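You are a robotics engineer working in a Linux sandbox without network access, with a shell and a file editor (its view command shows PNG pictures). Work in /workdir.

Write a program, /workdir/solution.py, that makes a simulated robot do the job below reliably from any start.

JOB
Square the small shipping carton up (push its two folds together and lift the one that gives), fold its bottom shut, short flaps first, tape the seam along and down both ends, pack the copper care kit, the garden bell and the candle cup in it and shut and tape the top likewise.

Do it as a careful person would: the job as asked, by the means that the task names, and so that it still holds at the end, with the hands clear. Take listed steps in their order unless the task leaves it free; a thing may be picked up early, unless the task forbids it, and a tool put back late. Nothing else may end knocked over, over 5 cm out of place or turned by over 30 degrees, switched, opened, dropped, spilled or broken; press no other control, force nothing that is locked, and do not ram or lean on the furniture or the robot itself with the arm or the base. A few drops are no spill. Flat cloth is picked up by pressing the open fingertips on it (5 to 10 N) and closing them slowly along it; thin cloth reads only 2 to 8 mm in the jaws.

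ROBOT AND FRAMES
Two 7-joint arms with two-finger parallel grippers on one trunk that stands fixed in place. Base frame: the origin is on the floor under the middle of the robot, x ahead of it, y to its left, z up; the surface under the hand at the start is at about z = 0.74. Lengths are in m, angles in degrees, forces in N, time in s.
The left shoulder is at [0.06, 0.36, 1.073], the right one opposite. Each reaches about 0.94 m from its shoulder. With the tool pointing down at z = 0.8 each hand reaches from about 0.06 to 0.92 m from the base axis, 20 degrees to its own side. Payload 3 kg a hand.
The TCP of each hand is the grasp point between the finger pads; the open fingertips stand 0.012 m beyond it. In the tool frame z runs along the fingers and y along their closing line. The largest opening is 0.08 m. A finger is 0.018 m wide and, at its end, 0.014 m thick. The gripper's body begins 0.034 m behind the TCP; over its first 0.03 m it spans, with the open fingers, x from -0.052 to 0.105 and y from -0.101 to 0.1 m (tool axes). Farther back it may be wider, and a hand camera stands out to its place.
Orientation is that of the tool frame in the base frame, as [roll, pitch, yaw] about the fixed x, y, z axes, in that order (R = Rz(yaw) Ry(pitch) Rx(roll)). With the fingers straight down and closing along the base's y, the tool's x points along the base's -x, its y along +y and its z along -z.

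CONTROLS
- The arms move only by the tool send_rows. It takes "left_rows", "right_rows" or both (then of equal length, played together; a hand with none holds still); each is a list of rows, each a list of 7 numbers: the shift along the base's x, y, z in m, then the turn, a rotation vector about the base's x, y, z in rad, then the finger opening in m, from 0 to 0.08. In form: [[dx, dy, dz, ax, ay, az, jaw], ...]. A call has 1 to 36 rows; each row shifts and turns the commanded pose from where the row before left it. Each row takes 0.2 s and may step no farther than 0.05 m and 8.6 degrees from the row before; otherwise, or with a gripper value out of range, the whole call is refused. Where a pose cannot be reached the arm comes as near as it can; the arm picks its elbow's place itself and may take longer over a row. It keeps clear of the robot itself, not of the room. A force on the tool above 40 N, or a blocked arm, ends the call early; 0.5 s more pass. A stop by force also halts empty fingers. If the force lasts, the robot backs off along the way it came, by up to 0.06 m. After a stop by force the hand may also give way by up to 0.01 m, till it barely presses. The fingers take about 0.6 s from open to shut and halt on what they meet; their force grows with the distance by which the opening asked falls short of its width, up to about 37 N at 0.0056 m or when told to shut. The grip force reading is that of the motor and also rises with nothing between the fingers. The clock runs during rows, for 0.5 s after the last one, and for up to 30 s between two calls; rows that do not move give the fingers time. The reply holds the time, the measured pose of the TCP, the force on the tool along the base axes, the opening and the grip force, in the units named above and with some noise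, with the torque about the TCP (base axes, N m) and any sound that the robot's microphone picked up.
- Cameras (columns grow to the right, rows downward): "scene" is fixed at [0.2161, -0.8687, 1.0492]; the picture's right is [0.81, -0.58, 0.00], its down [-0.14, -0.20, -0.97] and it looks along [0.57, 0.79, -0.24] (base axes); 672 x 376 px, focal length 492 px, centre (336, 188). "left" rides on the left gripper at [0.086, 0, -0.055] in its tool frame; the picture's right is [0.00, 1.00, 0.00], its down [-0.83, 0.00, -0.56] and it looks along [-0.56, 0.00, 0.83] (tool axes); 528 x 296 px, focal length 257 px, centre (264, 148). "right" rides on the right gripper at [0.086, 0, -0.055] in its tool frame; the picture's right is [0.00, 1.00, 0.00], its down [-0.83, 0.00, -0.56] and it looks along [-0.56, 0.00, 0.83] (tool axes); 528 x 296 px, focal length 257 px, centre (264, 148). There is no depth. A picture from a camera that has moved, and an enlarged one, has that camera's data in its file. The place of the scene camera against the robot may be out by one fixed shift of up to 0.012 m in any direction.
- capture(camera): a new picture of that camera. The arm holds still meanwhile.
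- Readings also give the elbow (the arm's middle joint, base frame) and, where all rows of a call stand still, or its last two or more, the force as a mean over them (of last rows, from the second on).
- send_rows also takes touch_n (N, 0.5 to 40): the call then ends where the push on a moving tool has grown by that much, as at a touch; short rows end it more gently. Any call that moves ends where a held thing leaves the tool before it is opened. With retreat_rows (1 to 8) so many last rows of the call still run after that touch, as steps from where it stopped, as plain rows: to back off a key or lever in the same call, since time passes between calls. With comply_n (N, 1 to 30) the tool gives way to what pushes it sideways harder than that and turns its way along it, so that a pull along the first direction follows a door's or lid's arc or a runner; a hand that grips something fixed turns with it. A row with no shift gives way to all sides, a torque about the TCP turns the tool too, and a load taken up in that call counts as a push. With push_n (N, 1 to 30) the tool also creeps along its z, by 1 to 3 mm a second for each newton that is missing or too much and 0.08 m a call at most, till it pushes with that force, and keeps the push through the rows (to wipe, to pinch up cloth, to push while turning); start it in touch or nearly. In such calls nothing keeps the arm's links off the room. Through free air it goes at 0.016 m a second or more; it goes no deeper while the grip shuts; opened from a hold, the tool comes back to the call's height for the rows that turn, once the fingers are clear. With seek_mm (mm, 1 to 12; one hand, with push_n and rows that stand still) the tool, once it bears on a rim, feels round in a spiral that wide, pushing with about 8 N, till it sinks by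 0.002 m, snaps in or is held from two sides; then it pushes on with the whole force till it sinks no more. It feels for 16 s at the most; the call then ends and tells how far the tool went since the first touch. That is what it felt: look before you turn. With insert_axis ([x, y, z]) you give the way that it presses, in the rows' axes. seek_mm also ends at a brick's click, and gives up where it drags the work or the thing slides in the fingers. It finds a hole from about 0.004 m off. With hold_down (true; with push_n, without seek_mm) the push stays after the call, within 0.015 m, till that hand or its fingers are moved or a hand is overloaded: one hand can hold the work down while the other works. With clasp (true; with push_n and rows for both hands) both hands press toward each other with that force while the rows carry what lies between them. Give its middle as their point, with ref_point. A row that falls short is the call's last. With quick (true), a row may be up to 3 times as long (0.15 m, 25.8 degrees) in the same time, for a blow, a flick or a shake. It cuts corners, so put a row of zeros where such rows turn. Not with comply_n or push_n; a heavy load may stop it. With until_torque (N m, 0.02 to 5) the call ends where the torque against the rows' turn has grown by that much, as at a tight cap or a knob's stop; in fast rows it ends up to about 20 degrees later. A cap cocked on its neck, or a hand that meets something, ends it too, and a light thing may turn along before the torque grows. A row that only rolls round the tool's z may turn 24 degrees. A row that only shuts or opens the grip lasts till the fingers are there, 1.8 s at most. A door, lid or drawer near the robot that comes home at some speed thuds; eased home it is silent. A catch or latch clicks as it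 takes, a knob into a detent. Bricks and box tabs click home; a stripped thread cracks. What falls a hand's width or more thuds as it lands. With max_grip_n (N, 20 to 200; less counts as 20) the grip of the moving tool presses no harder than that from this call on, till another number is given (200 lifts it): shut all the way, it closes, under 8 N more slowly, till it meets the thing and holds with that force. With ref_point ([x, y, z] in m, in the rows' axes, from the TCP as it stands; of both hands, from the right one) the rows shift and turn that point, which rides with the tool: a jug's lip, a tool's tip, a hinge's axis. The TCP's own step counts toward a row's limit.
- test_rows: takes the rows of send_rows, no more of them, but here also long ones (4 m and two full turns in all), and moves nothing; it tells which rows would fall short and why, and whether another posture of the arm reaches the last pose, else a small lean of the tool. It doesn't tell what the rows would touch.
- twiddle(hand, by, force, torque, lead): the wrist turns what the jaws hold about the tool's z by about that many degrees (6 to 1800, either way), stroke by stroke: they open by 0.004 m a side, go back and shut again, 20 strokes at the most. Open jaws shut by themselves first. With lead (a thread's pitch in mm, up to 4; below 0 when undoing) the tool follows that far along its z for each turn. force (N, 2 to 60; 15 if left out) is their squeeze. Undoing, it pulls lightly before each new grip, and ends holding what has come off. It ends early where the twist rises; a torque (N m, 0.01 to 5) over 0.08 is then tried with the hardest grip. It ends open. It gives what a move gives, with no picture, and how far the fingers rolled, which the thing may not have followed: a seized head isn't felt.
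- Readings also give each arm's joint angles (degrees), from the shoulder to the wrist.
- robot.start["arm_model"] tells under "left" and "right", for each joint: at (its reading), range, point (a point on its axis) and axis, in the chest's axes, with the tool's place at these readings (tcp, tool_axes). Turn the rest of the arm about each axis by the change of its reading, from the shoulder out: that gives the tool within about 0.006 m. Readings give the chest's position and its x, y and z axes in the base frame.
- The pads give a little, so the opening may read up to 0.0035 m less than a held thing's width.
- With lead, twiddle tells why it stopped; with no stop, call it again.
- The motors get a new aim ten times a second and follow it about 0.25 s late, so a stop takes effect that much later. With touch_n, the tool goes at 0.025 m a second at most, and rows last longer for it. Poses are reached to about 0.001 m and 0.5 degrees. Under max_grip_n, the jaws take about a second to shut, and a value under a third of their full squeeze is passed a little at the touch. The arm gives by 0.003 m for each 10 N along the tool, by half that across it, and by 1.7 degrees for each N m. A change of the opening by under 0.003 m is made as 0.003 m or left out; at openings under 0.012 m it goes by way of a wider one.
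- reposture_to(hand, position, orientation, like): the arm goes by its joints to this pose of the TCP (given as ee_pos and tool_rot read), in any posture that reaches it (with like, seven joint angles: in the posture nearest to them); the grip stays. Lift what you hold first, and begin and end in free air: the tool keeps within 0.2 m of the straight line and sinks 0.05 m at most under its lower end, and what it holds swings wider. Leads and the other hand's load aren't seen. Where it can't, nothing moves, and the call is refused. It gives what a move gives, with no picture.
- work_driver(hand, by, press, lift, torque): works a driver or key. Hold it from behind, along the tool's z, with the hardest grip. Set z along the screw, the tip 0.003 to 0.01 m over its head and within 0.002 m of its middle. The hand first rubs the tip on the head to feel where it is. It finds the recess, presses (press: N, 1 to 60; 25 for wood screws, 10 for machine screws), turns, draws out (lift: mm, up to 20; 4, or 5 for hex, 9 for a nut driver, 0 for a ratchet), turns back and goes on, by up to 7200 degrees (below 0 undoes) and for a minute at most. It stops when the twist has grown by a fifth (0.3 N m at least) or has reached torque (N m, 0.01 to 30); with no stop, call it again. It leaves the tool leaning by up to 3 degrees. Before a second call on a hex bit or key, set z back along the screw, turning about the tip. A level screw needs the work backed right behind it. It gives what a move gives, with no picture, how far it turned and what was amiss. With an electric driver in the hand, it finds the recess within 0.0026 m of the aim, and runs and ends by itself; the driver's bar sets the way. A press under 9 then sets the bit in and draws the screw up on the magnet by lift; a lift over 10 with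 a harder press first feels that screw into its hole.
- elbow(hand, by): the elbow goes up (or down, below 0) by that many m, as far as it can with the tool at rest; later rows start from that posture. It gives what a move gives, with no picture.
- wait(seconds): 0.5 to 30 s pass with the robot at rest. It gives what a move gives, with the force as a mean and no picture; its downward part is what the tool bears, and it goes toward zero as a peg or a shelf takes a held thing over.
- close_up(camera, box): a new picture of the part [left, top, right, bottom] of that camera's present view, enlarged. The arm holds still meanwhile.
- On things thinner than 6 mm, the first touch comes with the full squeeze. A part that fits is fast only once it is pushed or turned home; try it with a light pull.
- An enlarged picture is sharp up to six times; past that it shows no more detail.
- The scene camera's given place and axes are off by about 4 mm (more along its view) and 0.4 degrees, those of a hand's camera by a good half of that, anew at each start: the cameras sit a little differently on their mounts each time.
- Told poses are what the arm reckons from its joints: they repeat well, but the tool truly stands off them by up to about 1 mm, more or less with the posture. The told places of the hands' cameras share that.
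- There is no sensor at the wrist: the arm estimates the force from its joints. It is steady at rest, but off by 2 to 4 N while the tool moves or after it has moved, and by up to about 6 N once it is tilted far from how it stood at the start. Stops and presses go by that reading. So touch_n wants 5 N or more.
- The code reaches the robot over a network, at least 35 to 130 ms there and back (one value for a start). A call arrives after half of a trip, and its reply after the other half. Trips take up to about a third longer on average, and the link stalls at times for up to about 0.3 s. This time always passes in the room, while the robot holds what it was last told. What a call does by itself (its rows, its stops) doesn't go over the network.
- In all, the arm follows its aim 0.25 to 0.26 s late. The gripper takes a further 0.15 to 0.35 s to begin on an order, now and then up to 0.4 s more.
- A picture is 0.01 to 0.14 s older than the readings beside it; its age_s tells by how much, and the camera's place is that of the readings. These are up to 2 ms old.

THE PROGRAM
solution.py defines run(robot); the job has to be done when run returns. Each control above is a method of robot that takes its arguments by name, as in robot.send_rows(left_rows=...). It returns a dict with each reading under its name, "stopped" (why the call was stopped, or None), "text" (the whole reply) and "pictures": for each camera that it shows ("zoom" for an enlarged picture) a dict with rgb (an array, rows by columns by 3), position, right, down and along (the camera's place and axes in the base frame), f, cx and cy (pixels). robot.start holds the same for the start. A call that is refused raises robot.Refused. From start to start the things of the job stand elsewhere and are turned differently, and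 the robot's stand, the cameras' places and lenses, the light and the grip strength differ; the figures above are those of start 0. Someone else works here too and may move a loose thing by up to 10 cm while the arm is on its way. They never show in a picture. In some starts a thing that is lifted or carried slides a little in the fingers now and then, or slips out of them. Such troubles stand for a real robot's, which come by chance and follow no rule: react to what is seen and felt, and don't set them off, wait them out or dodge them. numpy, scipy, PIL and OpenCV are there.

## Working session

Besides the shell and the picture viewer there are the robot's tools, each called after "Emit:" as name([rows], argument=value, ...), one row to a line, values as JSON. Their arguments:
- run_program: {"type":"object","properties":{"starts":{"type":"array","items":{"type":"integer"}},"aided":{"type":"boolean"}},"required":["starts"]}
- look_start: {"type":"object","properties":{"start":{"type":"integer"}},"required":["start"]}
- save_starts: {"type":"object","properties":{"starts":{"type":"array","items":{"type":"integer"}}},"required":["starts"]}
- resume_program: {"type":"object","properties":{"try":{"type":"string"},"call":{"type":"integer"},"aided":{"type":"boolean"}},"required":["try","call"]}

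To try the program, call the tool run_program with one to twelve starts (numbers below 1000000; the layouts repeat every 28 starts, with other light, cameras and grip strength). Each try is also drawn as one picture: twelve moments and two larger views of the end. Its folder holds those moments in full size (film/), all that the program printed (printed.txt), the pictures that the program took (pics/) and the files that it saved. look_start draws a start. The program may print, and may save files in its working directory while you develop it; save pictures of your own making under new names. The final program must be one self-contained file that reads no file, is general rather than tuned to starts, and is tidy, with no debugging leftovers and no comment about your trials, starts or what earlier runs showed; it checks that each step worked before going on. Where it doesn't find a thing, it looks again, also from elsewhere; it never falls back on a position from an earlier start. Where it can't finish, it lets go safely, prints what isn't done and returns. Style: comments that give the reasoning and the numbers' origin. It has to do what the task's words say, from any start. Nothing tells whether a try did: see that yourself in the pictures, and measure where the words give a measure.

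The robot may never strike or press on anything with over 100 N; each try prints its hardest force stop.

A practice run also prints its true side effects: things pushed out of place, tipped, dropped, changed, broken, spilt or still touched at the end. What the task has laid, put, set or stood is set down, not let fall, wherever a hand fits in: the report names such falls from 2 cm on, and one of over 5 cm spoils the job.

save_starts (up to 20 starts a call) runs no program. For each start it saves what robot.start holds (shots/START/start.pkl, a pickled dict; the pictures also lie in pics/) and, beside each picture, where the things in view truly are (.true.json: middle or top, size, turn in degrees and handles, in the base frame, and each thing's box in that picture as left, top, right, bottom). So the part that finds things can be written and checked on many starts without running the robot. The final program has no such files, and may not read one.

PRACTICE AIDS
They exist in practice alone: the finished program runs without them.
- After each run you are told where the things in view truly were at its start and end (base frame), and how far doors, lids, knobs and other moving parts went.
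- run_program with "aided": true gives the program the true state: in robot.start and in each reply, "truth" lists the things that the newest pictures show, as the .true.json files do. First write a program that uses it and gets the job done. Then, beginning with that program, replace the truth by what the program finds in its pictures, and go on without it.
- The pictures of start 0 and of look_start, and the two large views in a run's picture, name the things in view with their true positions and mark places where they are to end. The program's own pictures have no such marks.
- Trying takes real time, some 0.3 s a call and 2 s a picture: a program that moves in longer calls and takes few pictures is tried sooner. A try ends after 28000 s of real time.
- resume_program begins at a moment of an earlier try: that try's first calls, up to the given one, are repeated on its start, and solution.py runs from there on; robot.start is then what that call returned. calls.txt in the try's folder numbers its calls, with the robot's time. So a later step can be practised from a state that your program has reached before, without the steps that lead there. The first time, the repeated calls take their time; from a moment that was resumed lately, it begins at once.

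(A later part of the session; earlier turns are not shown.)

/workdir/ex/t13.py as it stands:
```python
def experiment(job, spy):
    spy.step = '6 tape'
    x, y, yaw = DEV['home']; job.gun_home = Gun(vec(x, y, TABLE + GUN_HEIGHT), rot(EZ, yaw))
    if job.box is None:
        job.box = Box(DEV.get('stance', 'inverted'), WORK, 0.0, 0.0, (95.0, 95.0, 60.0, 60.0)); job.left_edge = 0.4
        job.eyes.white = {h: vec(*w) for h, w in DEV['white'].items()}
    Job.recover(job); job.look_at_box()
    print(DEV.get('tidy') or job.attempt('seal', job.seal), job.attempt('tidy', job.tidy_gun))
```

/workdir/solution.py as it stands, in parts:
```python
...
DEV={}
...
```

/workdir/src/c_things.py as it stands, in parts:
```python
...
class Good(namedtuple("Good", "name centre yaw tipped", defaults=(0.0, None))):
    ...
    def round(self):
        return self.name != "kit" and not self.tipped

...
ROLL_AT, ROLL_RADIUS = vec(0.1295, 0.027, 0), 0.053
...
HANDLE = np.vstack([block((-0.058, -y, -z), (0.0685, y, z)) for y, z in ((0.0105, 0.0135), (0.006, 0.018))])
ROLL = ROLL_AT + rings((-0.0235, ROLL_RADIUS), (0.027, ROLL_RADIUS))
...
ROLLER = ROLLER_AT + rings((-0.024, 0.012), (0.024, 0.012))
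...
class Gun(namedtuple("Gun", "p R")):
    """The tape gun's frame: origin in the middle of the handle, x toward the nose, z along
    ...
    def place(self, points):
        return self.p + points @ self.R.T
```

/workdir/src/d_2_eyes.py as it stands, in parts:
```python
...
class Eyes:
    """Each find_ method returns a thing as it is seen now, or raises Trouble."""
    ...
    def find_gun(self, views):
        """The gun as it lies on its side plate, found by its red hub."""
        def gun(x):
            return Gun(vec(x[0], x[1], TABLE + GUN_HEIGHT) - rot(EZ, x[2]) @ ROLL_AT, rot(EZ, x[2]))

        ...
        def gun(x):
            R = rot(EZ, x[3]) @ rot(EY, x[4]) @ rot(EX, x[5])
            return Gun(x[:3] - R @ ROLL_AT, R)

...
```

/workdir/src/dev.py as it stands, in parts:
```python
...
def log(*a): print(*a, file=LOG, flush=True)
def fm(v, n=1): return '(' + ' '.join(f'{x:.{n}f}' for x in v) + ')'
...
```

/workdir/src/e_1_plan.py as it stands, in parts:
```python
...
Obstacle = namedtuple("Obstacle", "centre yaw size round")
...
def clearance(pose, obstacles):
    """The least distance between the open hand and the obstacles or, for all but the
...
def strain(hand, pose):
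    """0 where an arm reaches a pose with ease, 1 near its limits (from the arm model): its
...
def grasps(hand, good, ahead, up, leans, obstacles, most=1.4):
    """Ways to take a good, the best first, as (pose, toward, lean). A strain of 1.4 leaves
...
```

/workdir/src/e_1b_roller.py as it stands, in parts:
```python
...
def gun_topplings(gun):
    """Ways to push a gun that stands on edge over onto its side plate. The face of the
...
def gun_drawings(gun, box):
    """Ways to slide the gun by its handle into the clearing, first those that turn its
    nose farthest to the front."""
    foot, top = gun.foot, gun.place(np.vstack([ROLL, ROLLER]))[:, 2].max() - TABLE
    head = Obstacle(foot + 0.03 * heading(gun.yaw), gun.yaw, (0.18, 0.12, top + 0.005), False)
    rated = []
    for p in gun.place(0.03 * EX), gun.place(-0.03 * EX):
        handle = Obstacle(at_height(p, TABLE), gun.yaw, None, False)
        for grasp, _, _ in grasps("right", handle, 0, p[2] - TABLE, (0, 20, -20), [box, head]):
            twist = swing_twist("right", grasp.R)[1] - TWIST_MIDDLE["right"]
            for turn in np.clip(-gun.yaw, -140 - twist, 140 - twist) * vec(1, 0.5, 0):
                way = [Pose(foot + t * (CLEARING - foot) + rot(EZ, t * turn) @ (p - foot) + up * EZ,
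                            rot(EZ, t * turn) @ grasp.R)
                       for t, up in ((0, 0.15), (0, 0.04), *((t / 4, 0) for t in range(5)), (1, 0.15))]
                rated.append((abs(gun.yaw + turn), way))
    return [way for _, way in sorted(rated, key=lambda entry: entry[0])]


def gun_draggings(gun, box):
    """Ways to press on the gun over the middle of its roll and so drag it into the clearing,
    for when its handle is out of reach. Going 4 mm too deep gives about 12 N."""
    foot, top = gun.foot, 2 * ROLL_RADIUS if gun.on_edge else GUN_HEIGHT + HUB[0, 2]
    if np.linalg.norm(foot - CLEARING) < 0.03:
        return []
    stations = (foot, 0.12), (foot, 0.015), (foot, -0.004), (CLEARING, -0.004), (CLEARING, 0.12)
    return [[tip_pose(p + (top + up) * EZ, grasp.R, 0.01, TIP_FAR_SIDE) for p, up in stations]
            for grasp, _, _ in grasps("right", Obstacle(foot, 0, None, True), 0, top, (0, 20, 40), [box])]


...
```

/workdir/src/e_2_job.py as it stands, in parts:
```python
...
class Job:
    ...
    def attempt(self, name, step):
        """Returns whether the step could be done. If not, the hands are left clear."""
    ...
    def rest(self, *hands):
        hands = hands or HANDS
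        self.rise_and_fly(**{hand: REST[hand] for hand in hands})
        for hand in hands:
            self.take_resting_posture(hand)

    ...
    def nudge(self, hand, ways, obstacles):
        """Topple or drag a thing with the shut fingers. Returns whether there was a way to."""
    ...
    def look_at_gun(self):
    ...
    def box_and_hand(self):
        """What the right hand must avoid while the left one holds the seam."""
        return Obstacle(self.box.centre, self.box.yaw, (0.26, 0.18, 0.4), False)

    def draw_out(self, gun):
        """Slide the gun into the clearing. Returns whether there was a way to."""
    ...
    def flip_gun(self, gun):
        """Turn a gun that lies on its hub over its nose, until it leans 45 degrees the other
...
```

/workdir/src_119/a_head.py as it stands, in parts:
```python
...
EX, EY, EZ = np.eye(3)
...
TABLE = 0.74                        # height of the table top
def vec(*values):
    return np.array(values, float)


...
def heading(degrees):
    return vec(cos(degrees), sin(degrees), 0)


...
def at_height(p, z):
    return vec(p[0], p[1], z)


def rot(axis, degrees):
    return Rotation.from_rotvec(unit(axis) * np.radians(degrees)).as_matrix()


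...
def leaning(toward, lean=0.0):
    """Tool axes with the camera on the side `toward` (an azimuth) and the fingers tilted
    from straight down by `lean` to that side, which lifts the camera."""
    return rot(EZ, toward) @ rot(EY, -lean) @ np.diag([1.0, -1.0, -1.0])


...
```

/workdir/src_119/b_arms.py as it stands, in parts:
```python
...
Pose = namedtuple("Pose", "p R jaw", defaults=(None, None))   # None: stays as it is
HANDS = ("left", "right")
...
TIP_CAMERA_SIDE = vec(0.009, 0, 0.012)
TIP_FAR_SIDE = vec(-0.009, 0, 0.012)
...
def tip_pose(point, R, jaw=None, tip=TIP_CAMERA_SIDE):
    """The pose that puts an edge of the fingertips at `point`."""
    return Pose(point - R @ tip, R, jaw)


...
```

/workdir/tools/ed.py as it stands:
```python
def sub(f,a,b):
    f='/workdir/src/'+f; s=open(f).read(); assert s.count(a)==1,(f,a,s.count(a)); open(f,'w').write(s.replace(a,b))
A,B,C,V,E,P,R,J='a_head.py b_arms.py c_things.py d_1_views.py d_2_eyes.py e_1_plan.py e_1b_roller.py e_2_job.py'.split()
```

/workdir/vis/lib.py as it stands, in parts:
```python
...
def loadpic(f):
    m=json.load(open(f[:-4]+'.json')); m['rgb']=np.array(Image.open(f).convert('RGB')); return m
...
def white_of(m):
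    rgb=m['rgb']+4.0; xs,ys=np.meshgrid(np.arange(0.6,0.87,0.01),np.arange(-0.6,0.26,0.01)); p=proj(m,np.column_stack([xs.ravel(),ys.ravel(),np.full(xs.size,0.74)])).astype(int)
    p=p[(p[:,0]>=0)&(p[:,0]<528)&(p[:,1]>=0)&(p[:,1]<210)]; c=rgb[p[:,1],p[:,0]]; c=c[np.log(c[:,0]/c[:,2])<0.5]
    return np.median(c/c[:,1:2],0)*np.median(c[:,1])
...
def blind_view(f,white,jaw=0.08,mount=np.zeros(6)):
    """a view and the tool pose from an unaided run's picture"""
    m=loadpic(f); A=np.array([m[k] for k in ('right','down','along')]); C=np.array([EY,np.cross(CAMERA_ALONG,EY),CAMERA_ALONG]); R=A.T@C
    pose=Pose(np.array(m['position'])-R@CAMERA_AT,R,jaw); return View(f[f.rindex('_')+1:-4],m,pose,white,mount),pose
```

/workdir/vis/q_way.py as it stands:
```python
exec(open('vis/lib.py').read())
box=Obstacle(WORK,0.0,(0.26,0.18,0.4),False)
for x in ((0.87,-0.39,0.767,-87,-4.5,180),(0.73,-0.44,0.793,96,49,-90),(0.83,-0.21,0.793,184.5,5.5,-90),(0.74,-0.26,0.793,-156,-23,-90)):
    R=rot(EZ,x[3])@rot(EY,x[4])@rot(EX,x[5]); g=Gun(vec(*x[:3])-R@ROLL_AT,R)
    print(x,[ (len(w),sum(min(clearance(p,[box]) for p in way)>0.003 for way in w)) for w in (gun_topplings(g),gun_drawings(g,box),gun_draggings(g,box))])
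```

```bash
cd /workdir && python3 - <<'EOF'
exec(open('tools/ed.py').read())
sub(R,'''    return [[tip_pose(p + (top + up) * EZ, grasp.R, 0.01, TIP_FAR_SIDE) for p, up in stations]
            for grasp, _, _ in grasps("right", Obstacle(foot, 0, None, True), 0, top, (0, 20, 40), [box])]
''','''    ways = grasps("right", Obstacle(foot, 0, None, True), 0, top, (0, 20, 40, -20, -40), [box])
    return [[tip_pose(p + (top + up) * EZ, grasp.R, 0.01, TIP_FAR_SIDE if lean > 0 else TIP_CAMERA_SIDE)
             for p, up in stations] for grasp, _, lean in ways]
''')
EOF
cat >> vis/q_way.py <<'EOF'
for yaw,pitch,p in ((-156,-21,(0.858,-0.2,0.772)),(-156,-23,(0.855,-0.203,0.767))):
    g=Gun(vec(*p),rot(EZ,yaw)@rot(EY,pitch)@rot(EX,-90)); print(len(gun_drawings(g,box)))
    foot, top = g.foot, g.place(np.vstack([ROLL, ROLLER]))[:, 2].max() - TABLE
    head = Obstacle(foot + 0.03 * heading(g.yaw), g.yaw, (0.18, 0.12, top + 0.005), False)
    for q in g.place(0.03*EX),g.place(-0.03*EX):
        for toward in (yaw,yaw+180):
            for lean in (0,20,-20):
                pose=Pose(q,leaning(toward,lean)); print(fm(q,3),toward,lean,round(clearance(pose,[box]),3),round(clearance(pose,[head]),3),round(strain('right',pose),2),round(strain('right',pose._replace(p=q+0.1*EZ)),2))
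EOF
python3 vis/q_way.py; diff <(sed -n '/^def gun_drawings/,/^def gun_drag/p' src/e_1b_roller.py) <(sed -n '/^def drawing/,/^def drag/p' src_119/e_1b_roller.py) | head -40
```

```text
(0.87, -0.39, 0.767, -87, -4.5, 180) [(0, 0), (0, 0), (31, np.int64(31))]
(0.73, -0.44, 0.793, 96, 49, -90) [(0, 0), (36, np.int64(36)), (107, np.int64(107))]
(0.83, -0.21, 0.793, 184.5, 5.5, -90) [(0, 0), (0, 0), (1, np.int64(1))]
(0.74, -0.26, 0.793, -156, -23, -90) [(0, 0), (0, 0), (20, np.int64(19))]
0
(0.832 -0.211 0.783) -156 0 -0.041 -0.053 1.15 1.07
(0.832 -0.211 0.783) -156 20 -0.029 -0.039 2.47 2.43
(0.832 -0.211 0.783) -156 -20 -0.054 -0.053 0.13 0.0
(0.832 -0.211 0.783) 24 0 -0.041 -0.009 1.15 1.07
(0.832 -0.211 0.783) 24 20 -0.054 -0.04 0.47 0.47
(0.832 -0.211 0.783) 24 -20 -0.029 -0.029 2.47 2.43
(0.884 -0.189 0.761) -156 0 0.01 -0.014 2.19 2.06
(0.884 -0.189 0.761) -156 20 0.0 0.0 3.5 3.41
(0.884 -0.189 0.761) -156 -20 -0.008 -0.037 1.17 0.92
(0.884 -0.189 0.761) 24 0 -0.031 -0.031 2.19 2.06
(0.884 -0.189 0.761) 24 20 -0.008 0.001 1.17 0.92
(0.884 -0.189 0.761) 24 -20 -0.053 -0.053 3.5 3.41
0
(0.830 -0.214 0.779) -156 0 -0.043 -0.053 1.11 1.01
(0.830 -0.214 0.779) -156 20 -0.031 -0.045 2.41 2.37
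(0.830 -0.214 0.779) -156 -20 -0.053 -0.053 0.09 0.0
(0.830 -0.214 0.779) 24 0 -0.043 -0.01 1.11 1.01
(0.830 -0.214 0.779) 24 20 -0.053 -0.041 0.47 0.47
(0.830 -0.214 0.779) 24 -20 -0.031 -0.028 2.41 2.37
(0.880 -0.192 0.755) -156 0 0.007 -0.016 2.14 1.99
(0.880 -0.192 0.755) -156 20 -0.002 -0.002 3.44 3.34
(0.880 -0.192 0.755) -156 -20 -0.011 -0.038 1.13 0.86
(0.880 -0.192 0.755) 24 0 -0.033 -0.033 2.14 1.99
(0.880 -0.192 0.755) 24 20 -0.011 -0.001 1.13 0.86
(0.880 -0.192 0.755) 24 -20 -0.055 -0.055 3.44 3.34
1c1
< def gun_drawings(gun, box):
---
> def drawings(gun, box):
4,5c4,6
<     foot, top = gun.foot, gun.place(np.vstack([ROLL, ROLLER]))[:, 2].max() - TABLE
<     head = Obstacle(foot + 0.03 * heading(gun.yaw), gun.yaw, (0.18, 0.12, top + 0.005), False)
---
>     foot = at_height(gun.place(ROLL_AT), TABLE)
>     size = 0.18, 0.12, 0.06 if gun.lies_flat else 0.16      # of the roll and roller together
>     head = Obstacle(foot + 0.03 * heading(gun.yaw), gun.yaw, size, False)
19c20
< def gun_draggings(gun, box):
---
> def draggings(gun, box):
```

```bash
cd /workdir && python3 - <<'EOF'
exec(open('tools/ed.py').read())
sub(R,'''def gun_drawings(gun, box):''','''def bulk(gun, part):
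    """A part of the gun, with all that is under it, as an obstacle."""
    R = rot(EZ, gun.yaw)
    low, high = (gun.place(part) @ R).min(axis=0), (gun.place(part) @ R).max(axis=0)
    return Obstacle(at_height(R @ (low + high) / 2, TABLE), gun.yaw, high - at_height(low, TABLE), False)


def gun_drawings(gun, box):''')
sub(R,'''    foot, top = gun.foot, gun.place(np.vstack([ROLL, ROLLER]))[:, 2].max() - TABLE
    head = Obstacle(foot + 0.03 * heading(gun.yaw), gun.yaw, (0.18, 0.12, top + 0.005), False)
''','''    foot, obstacles = gun.foot, [box, bulk(gun, ROLL), bulk(gun, ROLLER)]
''')
sub(R,'(0, 20, -20), [box, head]):','(0, 20, -20), obstacles):')
sub(R,'''    ways = grasps("right", Obstacle(foot, 0, None, True), 0, top, (0, 20, 40, -20, -40), [box])
''','''    ways = grasps("right", Obstacle(foot, 0, None, True), 0, top, (0, 20, 40, -20, -40),
                  [box, bulk(gun, HANDLE), bulk(gun, ROLLER)])
''')
EOF
sed -i '/^for yaw,pitch,p in/,$d' vis/q_way.py; python3 vis/q_way.py
cat > tools/fallen.py <<'EOF'
exec(open('/workdir/vis/lib.py').read())
import subprocess
run=sys.argv[1]; E=Eyes(None,None)
pics={h:sorted(glob.glob(f'runs/{run}/pics/*_{h}.png')) for h in HANDS}
white={h:white_of(loadpic(pics[h][1])) for h in HANDS}
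g=E.find_gun([blind_view(pics['right'][2],white['right'])[0]])
args=[f"white={ {h:[round(float(x),1) for x in w] for h,w in white.items()} }",f'home={[round(float(x),4) for x in (*g.p[:2],g.yaw)]}','exp=ex/t13.py']+sys.argv[2:]
print(args); subprocess.run(['python3','tools/build.py']+args)
EOF
cat tools/build.py; python3 tools/fallen.py 120_start194 "stance='upright'" n=377; python3 - <<'EOF'
import re
for run in ('118_start179','113_start153'):
    L=open(f'/workdir/runs/{run}/calls.txt').read().splitlines()
    print(run,[l for l in L if 'capture' not in l and 'send_rows' not in l][-12:])
EOF
```

```text
(0.87, -0.39, 0.767, -87, -4.5, 180) [(0, 0), (0, 0), (31, np.int64(31))]
(0.73, -0.44, 0.793, 96, 49, -90) [(0, 0), (36, np.int64(36)), (4, np.int64(4))]
(0.83, -0.21, 0.793, 184.5, 5.5, -90) [(0, 0), (0, 0), (0, 0)]
(0.74, -0.26, 0.793, -156, -23, -90) [(0, 0), (0, 0), (2, np.int64(2))]
#!/usr/bin/env python3
"""build.py [truth] [stop=N] [from=RUN:STEP] [final]"""
import sys,glob,pickle,base64,os
os.chdir('/workdir'); a=sys.argv[1:]; DEV={}
for x in a:
    if x.startswith('stop='): DEV['stop']=int(x[5:])
    elif x.startswith('from='):
        r,i=x[5:].split(':'); d=glob.glob(f'runs/{r}*')[0]; st=pickle.load(open(d+'/dev.pkl','rb'))['states'][int(i)]
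        DEV['state']=base64.b64encode(pickle.dumps(st)).decode(); print('resume',os.path.basename(d),'call',st['n'])
    elif x.startswith('exp='): EXP=open(x[4:]).read(); DEV['exp']=True
    elif '=' in x: DEV[x.split('=')[0]]=eval(x.split('=',1)[1])
    else: DEV[x]=True
s=''.join(open(f).read() for f in sorted(glob.glob('src/[a-y]_*.py')))
if DEV.get('final'): s=''.join(l for l in s.splitlines(True) if not l.rstrip().endswith('# DEV'))
else: s+=f'\nDEV={DEV!r}\n'+open('src/dev.py').read()
if DEV.get('exp'): s+=EXP
compile(s,'solution.py','exec'); open('solution.py','w').write(s)
["white={'left': [147.0, 150.0, 120.2], 'right': [140.9, 142.0, 114.1]}", 'home=[0.6183, -0.6872, -6.4006]', 'exp=ex/t13.py', "stance='upright'", 'n=377']
118_start179 ['103 189.4 s reposture_to', '112 204.5 s wait', '126 229.5 s reposture_to', '135 251.5 s wait', '151 269.4 s test_rows', '211 357.0 s reposture_to', '212 358.1 s reposture_to', '236 387.7 s reposture_to', '237 388.8 s reposture_to', '253 408.8 s reposture_to', '355 535.6 s reposture_to', '356 536.7 s reposture_to']
113_start153 ['139 251.2 s test_rows', '182 337.9 s reposture_to', '204 380.6 s reposture_to', '274 498.9 s reposture_to', '289 520.3 s reposture_to', '290 521.3 s reposture_to', '302 540.0 s reposture_to', '311 554.4 s wait', '325 577.8 s reposture_to', '334 599.0 s wait', '348 616.7 s test_rows', '363 641.9 s wait']
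```

Emit:
resume_program(try="120_start194", call=377, aided=true)

```text
start 194: the program ran to its end; ended at 834 s after 90 calls; force stops 0; side effects: none; picture: runs/126_start194/film.png
truly, at the start (base frame, m): copper care kit middle [0.605, 0.007, 0.756], turned 9.0 degrees; small shipping carton inside top [0.672, -0.269, 0.818], turned -90.0 degrees; garden bell middle [0.713, 0.052, 0.765], turned 152.0 degrees; candle cup middle [0.714, -0.079, 0.759], turned 115.0 degrees; small shipping carton back bottom flap middle [0.627, -0.418, 0.751], turned to 0.0 degrees (shut 90.0, open 0.0); small shipping carton front bottom flap middle [0.628, -0.268, 0.742], turned to 0.0 degrees (shut 90.0, open 0.0); small shipping carton right bottom flap middle [0.631, -0.453, 0.744], turned to -0.0 degrees (shut 90.0, open 0.0); small shipping carton left bottom flap middle [0.632, -0.233, 0.748], turned to 0.0 degrees (shut 90.0, open 0.0); small shipping carton back wall middle [0.721, -0.419, 0.751], turned to 178.0 degrees (shut 90.0, open 0.0); narrow gold wing middle [0.66, 0.765, 0.774], turned -90.0 degrees; small shipping carton right wall middle [0.721, -0.454, 0.744], turned to 2.0 degrees (shut 90.0, open 0.0); small shipping carton left wall middle [0.722, -0.234, 0.748], turned to 2.0 degrees (shut 90.0, open 0.0)
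truly, at the end (base frame, m): small shipping carton middle [0.67, -0.024, 0.797], turned 1.0 degrees; small shipping carton front top flap middle [0.67, -0.062, 0.853], turned to 90.4 degrees (shut 90.0, open 0.0); small shipping carton back top flap middle [0.677, -0.139, 0.853], turned to 90.2 degrees (shut 90.0, open 0.0); small shipping carton left top flap middle [0.6, -0.1, 0.847], turned to 93.8 degrees (shut 90.0, open 0.0); small shipping carton back wall middle [0.678, -0.178, 0.797], turned to 92.5 degrees (shut 90.0, open 0.0); small shipping carton left wall middle [0.562, -0.102, 0.797], turned to 87.5 degrees (shut 90.0, open 0.0)
truly, parts that move: small shipping carton back bottom flap turns from 90 (shut) to 0 (open) degrees: 0 at the start, 0 to 0 on the way, 0 at the end; small shipping carton front bottom flap turns from 90 (shut) to 0 (open) degrees: 0 at the start, 0 to 90 on the way, 90 at the end; small shipping carton right bottom flap turns from 90 (shut) to 0 (open) degrees: -0 at the start, -0 to 89.7 on the way, 89.7 at the end; small shipping carton left bottom flap turns from 90 (shut) to 0 (open) degrees: 0 at the start, 0 to 0 on the way, 0 at the end; small shipping carton back wall turns from 90 (shut) to 0 (open) degrees: 178 at the start, 92.5 to 178 on the way, 92.5 at the end; small shipping carton right wall turns from 90 (shut) to 0 (open) degrees: 2 at the start, 2 to 87.5 on the way, 87.5 at the end; small shipping carton left wall turns from 90 (shut) to 0 (open) degrees: 2 at the start, 2 to 87.5 on the way, 87.5 at the end; small shipping carton left top flap turns from 90 (shut) to 0 (open) degrees: 94 at the start, 93.8 to 94 on the way, 93.8 at the end
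True True
ok 16 calls 467
```

```bash
cd /workdir && cut -c1-170 runs/126_start194/log.txt | head -70
```

```text
378 [668] back_off:1377<recover:1351 R p(0.541 -0.270 1.201) F(1 -0 -0) g79.8 q(5 -6 7 104 -3 93 -37) 
379 [669] back_off:1377<recover:1351 L p(0.535 0.073 1.202) F(1 -1 0) g79.8 q(15 -5 15 106 3 74 -21) 
380 [670] rest:1390<recover:1351 L p(0.536 0.072 1.202) F(1 -2 -0) g79.8 q(15 -4 15 105 3 74 -21) 
381 [672] rest:1390<recover:1351 R p(0.535 -0.272 1.201) F(0 -0 -1) g79.8 q(5 -16 4 118 5 75 -42) 
   > find_box upright (0.6716 -0.0992) yaw -0.0 shear -3.8 flaps (96 95 41 51) met 0.85 err (0.6 1.5) -0.0 true shear -2.6 flaps (95 94 42 43) tilt 90
386 [675] hold_seam:1975<seal:1948 L p(0.592 -0.099 0.968) F(1 -1 0) g79.8 q(34 26 10 105 -45 35 76) 
   > has_moved False
389 [678] hold_seam:1977<seal:1948 L p(0.594 -0.099 0.883) F(1 1 9) g69.8 q(36 34 6 104 -54 28 86) 
390 [680] hold_seam:1978<seal:1948 L p(0.593 -0.100 0.870) F(0 3 20) g58.9 q(36 36 6 103 -56 28 88) 
   > has_moved False
393 [683] look_at_gun:1476<ready_gun:2033 R p(0.618 -0.479 1.165) F(0 -1 0) g79.8 q(-7 6 -5 96 -1 85 -12) 
   > find_gun TROUBLE the tape gun is not in sight met 0.09
395 [685] look_at_gun:1476<ready_gun:2033 R p(0.619 -0.587 1.149) F(2 0 -1) g79.8 q(-13 9 -10 95 2 78 -8) 
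   > find_gun TROUBLE the tape gun is not in sight met 0.06
397 [688] look_at_gun:1476<ready_gun:2033 R p(0.614 -0.350 1.155) F(1 0 1) g79.8 q(-0 1 2 104 -1 79 -13) 
   > find_gun TROUBLE the tape gun is not in sight met 0.08
399 [690] look_at_gun:1476<ready_gun:2033 R p(0.551 -0.520 1.191) F(1 -1 1) g79.8 q(-7 1 -6 98 -13 95 -42) 
   > find_gun TROUBLE the tape gun is not in sight met 0.09
   > find_fallen_gun (0.797 -0.545 0.772) yaw 174 pitch -21 z (-0.11 -0.99 0.00) foot (0.668 -0.530 0.740)
402 [697] nudge:1421<ready_gun:2038 R p(0.661 -0.601 0.808) F(1 -0 -1) g20.3 q(-21 47 -11 89 44 68 42) 
403 [701] nudge:1422<ready_gun:2038 R p(0.669 -0.513 0.865) F(0 -3 -0) g20.3 q(-14 36 -10 100 44 64 47) 
404 [703] nudge:1423<ready_gun:2038 R p(0.669 -0.513 0.970) F(1 -0 -2) g20.3 q(-13 26 -11 99 40 72 54) 
405 [707] look_at_gun:1476<ready_gun:2033 R p(0.619 -0.480 1.165) F(0 -0 -2) g79.5 q(-7 6 -5 96 -1 85 -12) 
   > find_gun (0.8174 -0.4609) 147.5 met 0.92 err (0.1 2.7 0.0) 0.5
408 [713] close_on_gun:2021<draw_out:1991 R p(0.792 -0.444 0.810) F(2 -1 1) g79.5 q(-14 53 10 77 -11 51 -149) 
409 [715] close_on_gun:2022<draw_out:1991 R p(0.793 -0.445 0.769) F(-1 -1 -0) g79.5 q(-14 58 10 75 -12 48 -148) 
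410 [717] close_on_gun:2024<draw_out:1991 R p(0.793 -0.445 0.769) F(-2 -3 -0) g22.1 q(-14 58 10 75 -11 48 -148) 
411 [724] draw_out:1992<ready_gun:2039 R p(0.651 -0.566 0.769) F(5 -1 2) g21.9 q(-2 42 -18 107 21 34 -32) 
412 [726] draw_out:1993<ready_gun:2039 R p(0.651 -0.567 0.769) F(2 -1 -0) g79.8 q(-2 42 -18 107 22 33 -33) 
413 [727] draw_out:1994<ready_gun:2039 R p(0.650 -0.566 0.919) F(0 -1 -1) g79.8 q(4 26 -25 110 14 48 -28) 
414 [730] look_at_gun:1476<ready_gun:2033 R p(0.619 -0.479 1.165) F(2 2 0) g79.8 q(11 7 -24 96 1 85 -13) 
   > find_gun (0.6215 -0.5655) -0.1 met 0.93 err (1.5 1.4 0.0) -0.1
417 [732] take_gun:2045<seal:1949 R p(0.684 -0.566 0.869) F(-0 -1 1) g49.8 q(-0 32 -19 110 23 32 -35) 
   > find_gun (0.6199 -0.5643) -0.3 met 0.84 err (-0.1 2.3 0.0) -0.3
419 [734] take_gun:2047<seal:1949 R p(0.683 -0.564 0.809) F(1 0 0) g49.8 q(-3 38 -15 109 27 26 -38) 
420 [736] take_gun:2048<seal:1949 R p(0.682 -0.565 0.770) F(1 -0 3) g49.8 q(-5 43 -12 107 29 23 -39) 
421 [738] take_gun:2050<seal:1949 R p(0.682 -0.564 0.769) F(1 1 2) g21.9 q(-5 43 -12 107 29 23 -39) 
   > find_slide (0.7 -0.0 -0.1) met 0.99 true (0.8 -0.0 0.0)
423 [739] take_gun:2056<seal:1949 R p(0.682 -0.565 0.819) F(-1 1 -5) g21.9 q(-1 38 -17 109 28 28 -37) 
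424 [744] take_gun:2057<seal:1949 R p(0.671 -0.519 0.977) F(2 1 -4) g21.9 q(-21 49 -17 77 71 117 44) 
425 [747] come_beside:1247<tape:2086 R p(0.803 -0.240 0.984) F(2 0 -4) g21.9 q(-1 52 -9 70 85 92 49) 
   > find_slide (1.4 -1.0 0.2) met 0.72 true (1.1 0.3 -0.1)
427 [749] tape_far_wall:2100<tape:2089 R p(0.812 -0.099 0.983) F(3 -1 -5) g21.9 q(8 54 -4 67 88 80 51) 
   > find_slide (0.7 -1.0 -0.2) met 0.87 true (0.5 -0.2 0.2)
429 [751] tape_far_wall:2103<tape:2089 R p(0.801 -0.099 0.984) F(8 1 -4) g22.6 q(8 52 -3 71 87 80 51) heard: rip
430 [752] tape_far_wall:2105<tape:2089 R p(0.778 -0.099 1.033) F(6 1 -3) g23.8 q(10 42 -5 80 88 80 49) heard: rip, rip
431 [754] tape_far_wall:2107<tape:2089 R p(0.799 -0.098 1.048) F(-0 -0 -5) g21.9 q(9 46 -5 72 87 82 58) 
   > find_slide (2.8 -0.2 -0.4) met 0.87 true (3.2 0.8 -0.0)
433 [756] tape_seam:2112<tape:2090 R p(0.805 -0.098 1.046) F(-0 1 -3) g21.9 q(9 48 -5 69 87 82 63) 
434 [757] press:1259<tape_seam:2113 R p(0.804 -0.099 1.043) F(2 2 8) g21.9 q(9 48 -5 70 87 82 62) 
435 [760] tape_seam:2117<tape:2090 R p(0.725 -0.098 1.042) F(5 0 6) g21.9 q(10 33 -4 94 87 81 54) heard: rip, rip
436 [761] tape_seam:2120<tape:2090 L p(0.564 -0.099 0.909) F(1 -1 0) g59.8 q(37 28 7 109 -53 30 87) 
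437 [765] tape_seam:2121<tape:2090 L p(0.692 -0.039 0.902) F(1 -1 -0) g59.8 q(-22 68 64 92 -32 35 -54) 
438 [767] tape_seam:2122<tape:2090 L p(0.691 -0.039 0.876) F(1 -2 -2) g59.8 q(-21 70 63 92 -32 33 -56) 
439 [769] tape_seam:2123<tape:2090 L p(0.691 -0.038 0.870) F(-3 1 17) g59.7 q(-21 71 62 91 -32 33 -56) 
   > find_slide (3.0 -0.2 -0.3) met 0.88 true (3.3 0.4 0.6)
441 [774] tape_seam:2126<tape:2090 R p(0.597 -0.099 1.042) F(4 -1 5) g21.9 q(10 14 -2 122 89 78 44) heard: rip, rip, rip, rip
442 [782] tape_near_wall:2130<tape:2091 R p(0.416 -0.099 0.972) F(3 1 -4) g21.9 q(13 -2 1 158 108 76 -33) 
443 [785] tape_near_wall:2130<tape:2091 R p(0.372 -0.099 0.896) F(1 -0 -2) g21.9 q(12 13 1 161 113 86 -76) 
   > find_slide (2.7 -1.1 0.4) met 0.87 true (3.7 0.5 0.3)
445 [787] press:1259<tape_near_wall:2132 R p(0.380 -0.098 0.896) F(-10 -1 -2) g22.1 q(16 14 -3 160 112 86 -75) heard: rip
446 [789] tape_near_wall:2133<tape:2091 R p(0.381 -0.098 0.866) F(-9 0 -4) g22.2 q(15 21 -3 157 112 88 -78) heard: rip
447 [792] tape_near_wall:2135<tape:2091 R p(0.427 -0.099 0.982) F(0 2 -5) g22.1 q(15 -3 -2 155 101 74 2) 
448 [795] leave:1285<tape:2093 R p(0.396 -0.269 0.981) F(0 2 -4) g21.9 q(-2 -6 -17 159 72 87 1) heard: snap
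   > find_slide (6.2 0.6 -0.8) met 0.80 true (3.7 0.5 0.1)
450 [802] put_gun_back:2066<seal:1951 R p(0.672 -0.693 0.818) F(1 0 -4) g21.9 q(-12 44 -19 98 29 34 -42) 
451 [803] set_down:1570<put_gun_back:2067 R p(0.674 -0.694 0.793) F(1 0 -3) g21.9 q(-11 47 -19 96 32 34 -43) 
452 [805] set_down:1571<put_gun_back:2067 R p(0.675 -0.694 0.769) F(2 2 -1) g21.9 q(-13 50 -17 95 33 30 -44) 
453 [806] set_down:1572<put_gun_back:2067 R p(0.674 -0.693 0.768) F(3 0 0) g49.9 q(-12 50 -18 95 32 32 -44) 
454 [808] put_gun_back:2068<seal:1951 R p(0.674 -0.694 0.919) F(-0 -0 0) g49.9 q(-8 34 -24 98 24 44 -38) 
```

View /workdir/runs/126_start194/film.png

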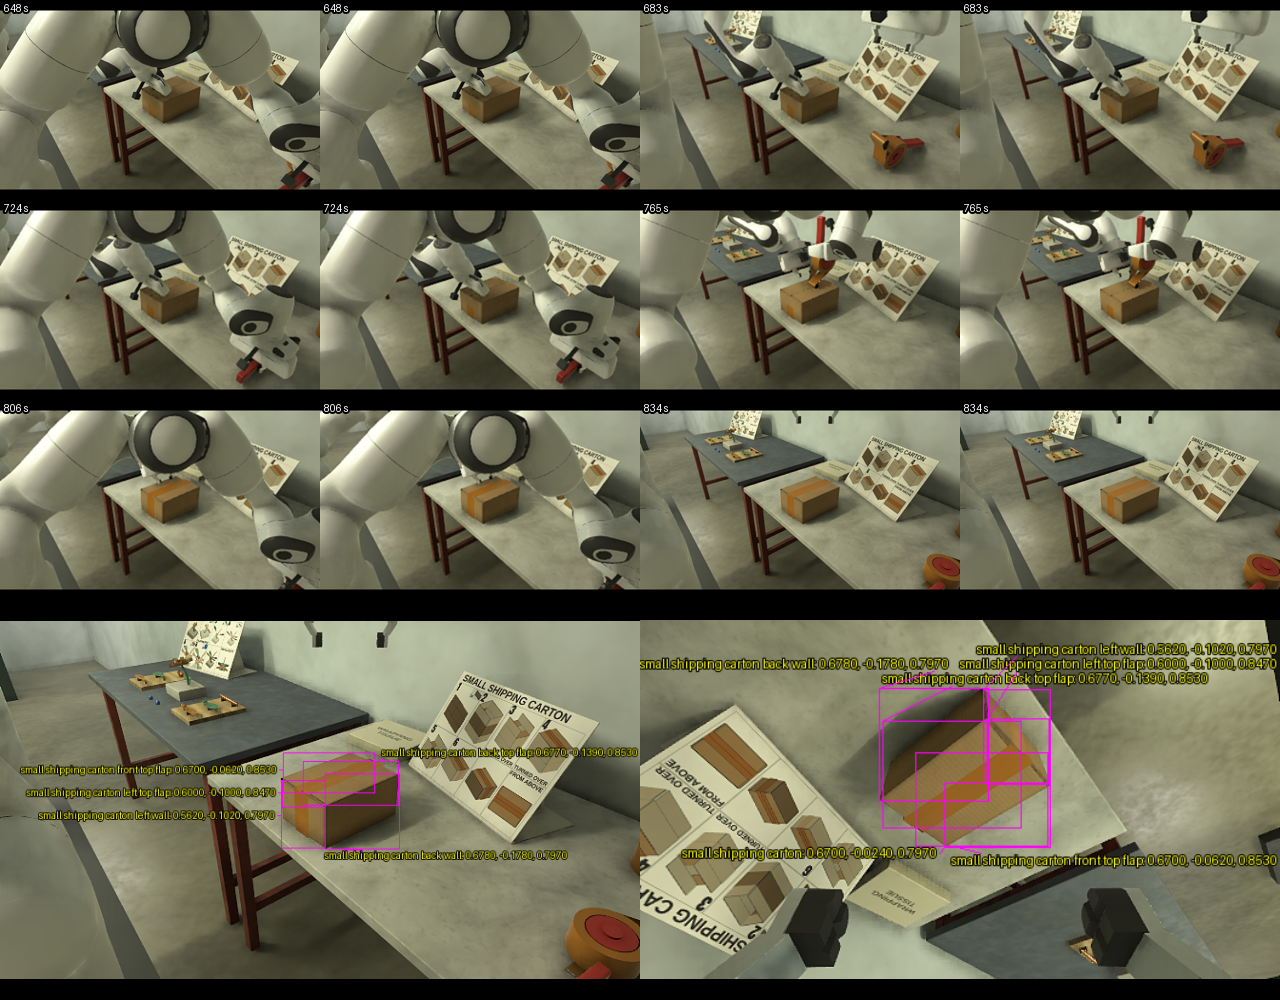

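```bash
cd /workdir && cat > ex/t17.py <<'EOF'
def experiment(job, spy):
    A = job.arms; spy.step = '6 tape'
    def say(g, tag):
        t = spy.truth['red tape gun']; print(tag, fm(g.p, 3), round(g.yaw), fm(g.R[:, 2], 2), {q: t[q] for q in ('yaw', 'tilt', 'handles')})
    for wrong in DEV['wrong']:
        gun = job.look_at_gun(); job.gun_home = job.gun_home or gun; say(gun, 'start')
        print(job.flip_gun(Gun(gun.p, gun.R @ rot(EX, 180)))); job.rest('right')
        gun = job.look_at_gun(); say(gun, 'flipped')
        if wrong and gun.on_edge:
            job.draw_out(gun); gun = job.look_at_gun(); say(gun, 'drawn')
            R = gun.R @ rot(EX, 180); m = Gun(gun.place(ROLL_AT) - R @ ROLL_AT, R)
            print(job.nudge('right', gun_topplings(m), [job.box_and_hand()])); gun = job.look_at_gun(); say(gun, 'toppled')
        log('=== recover')
        print(job.attempt('tidy', job.tidy_gun)); say(job.look_at_gun(), 'end')
EOF
python3 tools/build.py from=114_start160:6 exp=ex/t17.py "wrong=[1]"
```

```text
resume 114_start160 call 112
```

Emit:
resume_program(try="114_start160", call=112, aided=true)

```text
start 160: the program ran to its end; ended at 290 s after 40 calls; force stops 1, the hardest at 40 N; side effects: ship gun is still touched; picture: runs/127_start160/film.png
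truly, at the start (base frame, m): small shipping carton middle [0.69, -0.075, 0.742], turned -90.0 degrees; copper care kit middle [0.715, 0.345, 0.756], turned 86.0 degrees; small shipping carton inside top [0.64, -0.075, 0.818], turned -90.0 degrees; garden bell middle [0.826, 0.197, 0.765], turned -48.0 degrees; candle cup middle [0.55, 0.226, 0.759], turned -122.0 degrees; small shipping carton back bottom flap middle [0.596, -0.225, 0.751], turned to 0.0 degrees (shut 90.0, open 0.0); small shipping carton right bottom flap middle [0.6, -0.26, 0.744], turned to -0.0 degrees (shut 90.0, open 0.0); small shipping carton front bottom flap middle [0.596, -0.075, 0.742], turned to 0.0 degrees (shut 90.0, open 0.0); small shipping carton left bottom flap middle [0.6, -0.04, 0.748], turned to 0.0 degrees (shut 90.0, open 0.0); small shipping carton back wall middle [0.69, -0.225, 0.751], turned to 178.0 degrees (shut 90.0, open 0.0); small shipping carton right wall middle [0.69, -0.26, 0.744], turned to 2.0 degrees (shut 90.0, open 0.0); small shipping carton left wall middle [0.69, -0.04, 0.748], turned to 2.0 degrees (shut 90.0, open 0.0); small shipping carton back top flap middle [0.784, -0.225, 0.751], turned to 0.0 degrees (shut 90.0, open 0.0); small shipping carton right top flap middle [0.78, -0.26, 0.744], turned to -0.0 degrees (shut 90.0, open 0.0); small shipping carton front top flap middle [0.784, -0.075, 0.742], turned to 0.0 degrees (shut 90.0, open 0.0); small shipping carton left top flap middle [0.78, -0.04, 0.748], turned to 0.0 degrees (shut 90.0, open 0.0)
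truly, at the end (base frame, m): small shipping carton middle [0.684, -0.024, 0.871], turned -179.0 degrees; copper care kit middle [0.715, 0.345, 0.756], turned 86.0 degrees; garden bell middle [0.778, 0.229, 0.765], turned -47.0 degrees; candle cup middle [0.55, 0.226, 0.759], turned -122.0 degrees; red tape gun middle [0.666, -0.539, 0.808], turned 1.0 degrees; small shipping carton front bottom flap middle [0.684, -0.054, 0.95], turned to 52.9 degrees (shut 90.0, open 0.0); packing tape roll middle [1.06, -0.51, 0.764], turned -90.0 degrees; small shipping carton right bottom flap middle [0.608, -0.103, 0.919], turned to 95.8 degrees (shut 90.0, open 0.0); small shipping carton back bottom flap middle [0.679, -0.147, 0.95], turned to 52.7 degrees (shut 90.0, open 0.0); packing tape roll middle [1.11, -0.64, 0.764], turned -90.0 degrees; small shipping carton right wall middle [0.57, -0.102, 0.871], turned to 87.4 degrees (shut 90.0, open 0.0); small shipping carton left bottom flap middle [0.755, -0.098, 0.921], turned to 93.0 degrees (shut 90.0, open 0.0); small shipping carton back wall middle [0.679, -0.177, 0.871], turned to 92.6 degrees (shut 90.0, open 0.0); small shipping carton back top flap middle [0.679, -0.177, 0.778], turned to 0.3 degrees (shut 90.0, open 0.0)
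truly, parts that move: small shipping carton back bottom flap turns from 90 (shut) to 0 (open) degrees: 0 at the start, 0 to 52.7 on the way, 52.7 at the end; small shipping carton right bottom flap turns from 90 (shut) to 0 (open) degrees: -0 at the start, -0 to 95.8 on the way, 95.8 at the end; small shipping carton front bottom flap turns from 90 (shut) to 0 (open) degrees: 0 at the start, 0 to 52.9 on the way, 52.9 at the end; small shipping carton left bottom flap turns from 90 (shut) to 0 (open) degrees: 0 at the start, 0 to 93 on the way, 93 at the end; small shipping carton back wall turns from 90 (shut) to 0 (open) degrees: 178 at the start, 92.6 to 178 on the way, 92.6 at the end; small shipping carton right wall turns from 90 (shut) to 0 (open) degrees: 2 at the start, 2 to 87.4 on the way, 87.4 at the end; small shipping carton left wall turns from 90 (shut) to 0 (open) degrees: 2 at the start, 2 to 2 on the way, 2 at the end; small shipping carton back top flap turns from 90 (shut) to 0 (open) degrees: 0 at the start, 0 to 0.3 on the way, 0.3 at the end
start (0.634 -0.540 0.769) 10 (0.00 0.00 1.00) {'yaw': 10.0, 'tilt': 0, 'handles': [[0.635, -0.539, 0.769]]}
True
flipped (0.754 -0.492 0.908) 110 (-0.94 -0.33 0.00) {'yaw': 110.0, 'tilt': 90, 'handles': [[0.754, -0.492, 0.908]]}
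drawn (0.686 -0.539 0.908) 0 (0.00 1.00 0.00) {'yaw': 1.0, 'tilt': 90, 'handles': [[0.686, -0.539, 0.908]]}
FAILED 6 tape call 152 Trouble('stopped in row 13 (right hand): the force on the tool passed its limit at 40 N (the readings are from after the stop); the commanded pose is
```

```bash
cd /workdir && cut -c1-200 runs/127_start160/log.txt | grep -v "look_at_gun\|TROUBLE the tape" | head -40
```

```text
   > find_gun (0.6345 -0.5399) 10.1 met 0.92 err (-0.5 -0.7 0.0) 0.1
116 [219] close_on_gun:2021<flip_gun:2012 R p(0.649 -0.538 0.815) F(0 -0 1) g50.0 q(-53 40 31 128 -18 -9 -205) 
117 [222] close_on_gun:2022<flip_gun:2012 R p(0.676 -0.533 0.775) F(-3 -1 6) g50.0 q(-46 47 26 120 -18 -10 -205) 
118 [224] close_on_gun:2024<flip_gun:2012 R p(0.677 -0.533 0.774) F(0 1 4) g22.0 q(-46 47 26 120 -18 -9 -204) 
119 [225] flip_gun:2013 R p(0.677 -0.532 0.798) F(0 -0 -4) g22.0 q(-48 44 28 122 -18 -8 -203) 
120 [233] flip_gun:2014 R p(0.720 -0.529 0.957) F(-2 -0 1) g22.0 q(-33 35 4 107 99 77 -143) 
121 [234] flip_gun:2014 R p(0.718 -0.532 0.927) F(-1 0 1) g22.0 q(-38 45 7 103 104 90 -150) 
122 [235] set_down:1570<flip_gun:2015 R p(0.718 -0.532 0.929) F(-1 0 1) g22.0 q(-38 45 7 103 104 90 -150) 
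123 [236] set_down:1571<flip_gun:2015 R p(0.718 -0.531 0.920) F(-2 0 -1) g22.0 q(-38 46 7 102 104 90 -150) stopped in row 1 (right hand): the force on the tool changed by as much as was asked; the com
124 [238] set_down:1572<flip_gun:2015 R p(0.718 -0.531 0.920) F(-3 -0 4) g79.6 q(-38 46 7 102 104 90 -150) 
125 [243] flip_gun:2016 R p(0.620 -0.631 1.023) F(-1 -0 3) g79.6 q(-48 31 1 112 96 100 -142) 
126 [247] rest:1390 R p(0.535 -0.273 1.203) F(-0 -0 -0) g79.6 q(-35 -22 37 118 17 77 -52) 
127 [248] take_resting_posture:1398<rest:1392 R p(0.536 -0.272 1.201) F(0 -0 -0) g79.6 q(2 -16 6 118 5 75 -43) 
   > find_fallen_gun (0.754 -0.492 0.908) yaw 110 pitch 48 z (-0.94 -0.33 0.00) foot (0.732 -0.430 0.740)
137 [264] close_on_gun:2021<draw_out:1991 R p(0.747 -0.473 0.926) F(-0 -1 0) g79.6 q(-14 35 6 90 -4 55 -116) 
138 [266] close_on_gun:2022<draw_out:1991 R p(0.747 -0.473 0.886) F(0 0 2) g79.6 q(-14 38 6 92 -4 50 -117) 
139 [268] close_on_gun:2024<draw_out:1991 R p(0.747 -0.473 0.886) F(-0 0 1) g34.0 q(-14 38 6 92 -4 50 -117) 
140 [273] draw_out:1992 R p(0.705 -0.539 0.885) F(-0 1 0) g34.0 q(-3 34 -14 99 10 47 -22) 
141 [275] draw_out:1993 R p(0.705 -0.539 0.885) F(0 -0 0) g79.6 q(-3 34 -14 99 10 48 -22) 
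142 [276] draw_out:1994 R p(0.704 -0.540 1.036) F(2 0 1) g79.6 q(-2 23 -16 93 7 64 -20) 
   > find_fallen_gun (0.686 -0.539 0.908) yaw 0 pitch 49 z (0.00 1.00 0.00) foot (0.751 -0.539 0.740)
152 [290] nudge:1421 R p(0.752 -0.597 0.827) F(1 0 1) g20.0 q(-1 50 -15 86 -34 43 -76) stopped in row 13 (right hand): the force on the tool passed its limit at 40 N (the readings are from after the s
Traceback (most recent call last):
  File "solution.py", line 2278, in run
    spy.n = DEV.get('n', spy.n); i = -1; experiment(job, spy)
                                         ~~~~~~~~~~^^^^^^^^^^
  File "solution.py", line 2300, in experiment
  File "solution.py", line 1421, in nudge
    self.arms.fly(**{hand: way[:2]})
    ~~~~~~~~~~~~~^^^^^^^^^^^^^^^^^^^
  File "solution.py", line 218, in fly
    self.move(speed=speed, turn=42, **legs)
    ~~~~~~~~~^^^^^^^^^^^^^^^^^^^^^^^^^^^^^^
  File "solution.py", line 191, in move
    raise Trouble(reason)
<run_path>.Trouble: stopped in row 13 (right hand): the force on the tool passed its limit at 40 N (the readings are from after the stop); the commanded pose is now the measured one
```

View /workdir/runs/127_start160/film.png

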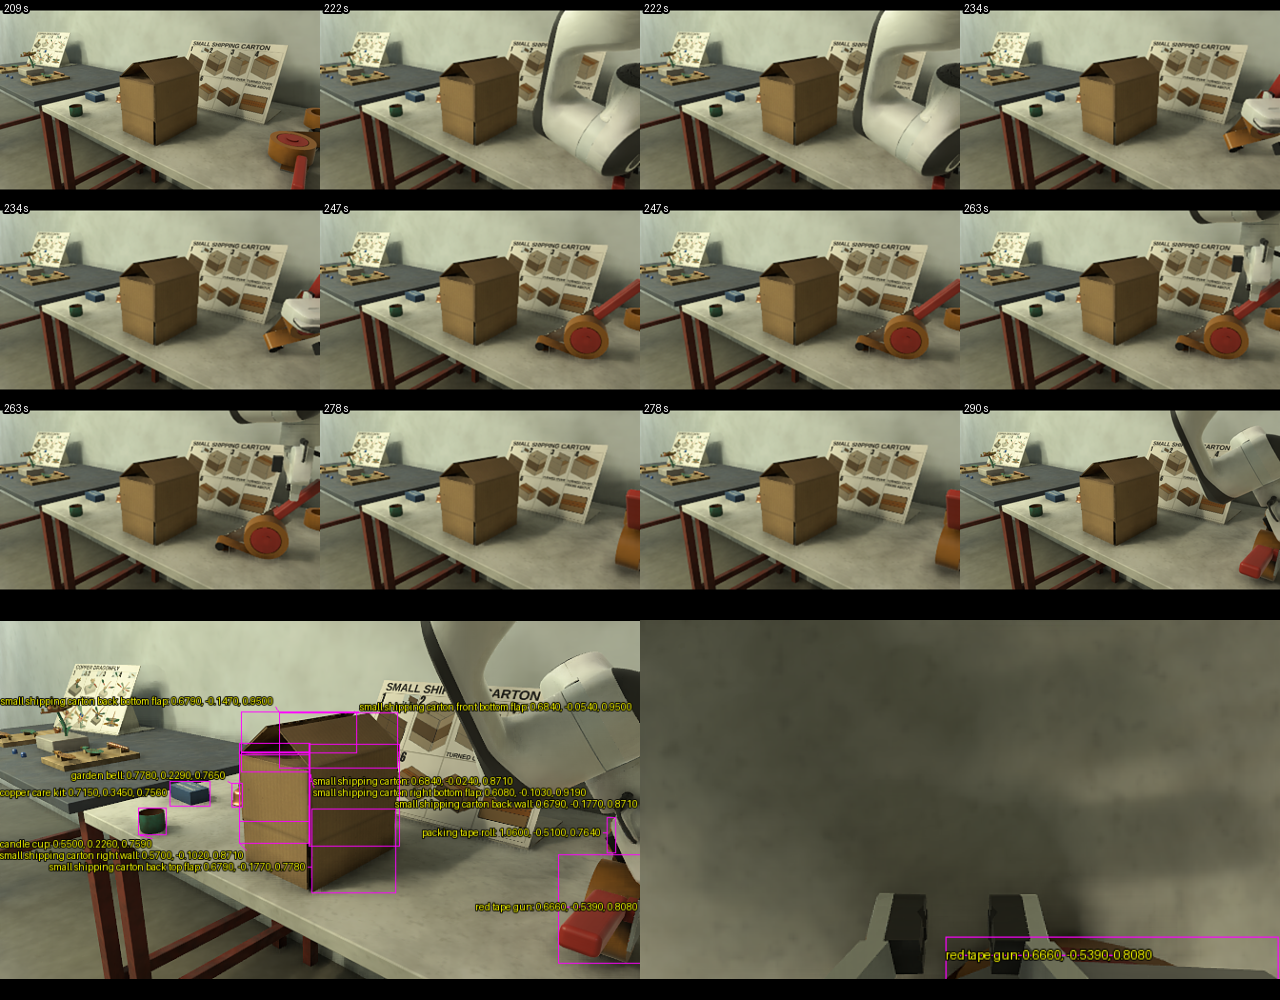

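```bash
cd /workdir && sed -i 's/R = gun.R @ rot(EX, 180); m =/R = gun.R @ rot(EY, 180); m =/' ex/t17.py && python3 tools/build.py from=114_start160:6 exp=ex/t17.py "wrong=[1,0]"
```

```text
resume 114_start160 call 112
```

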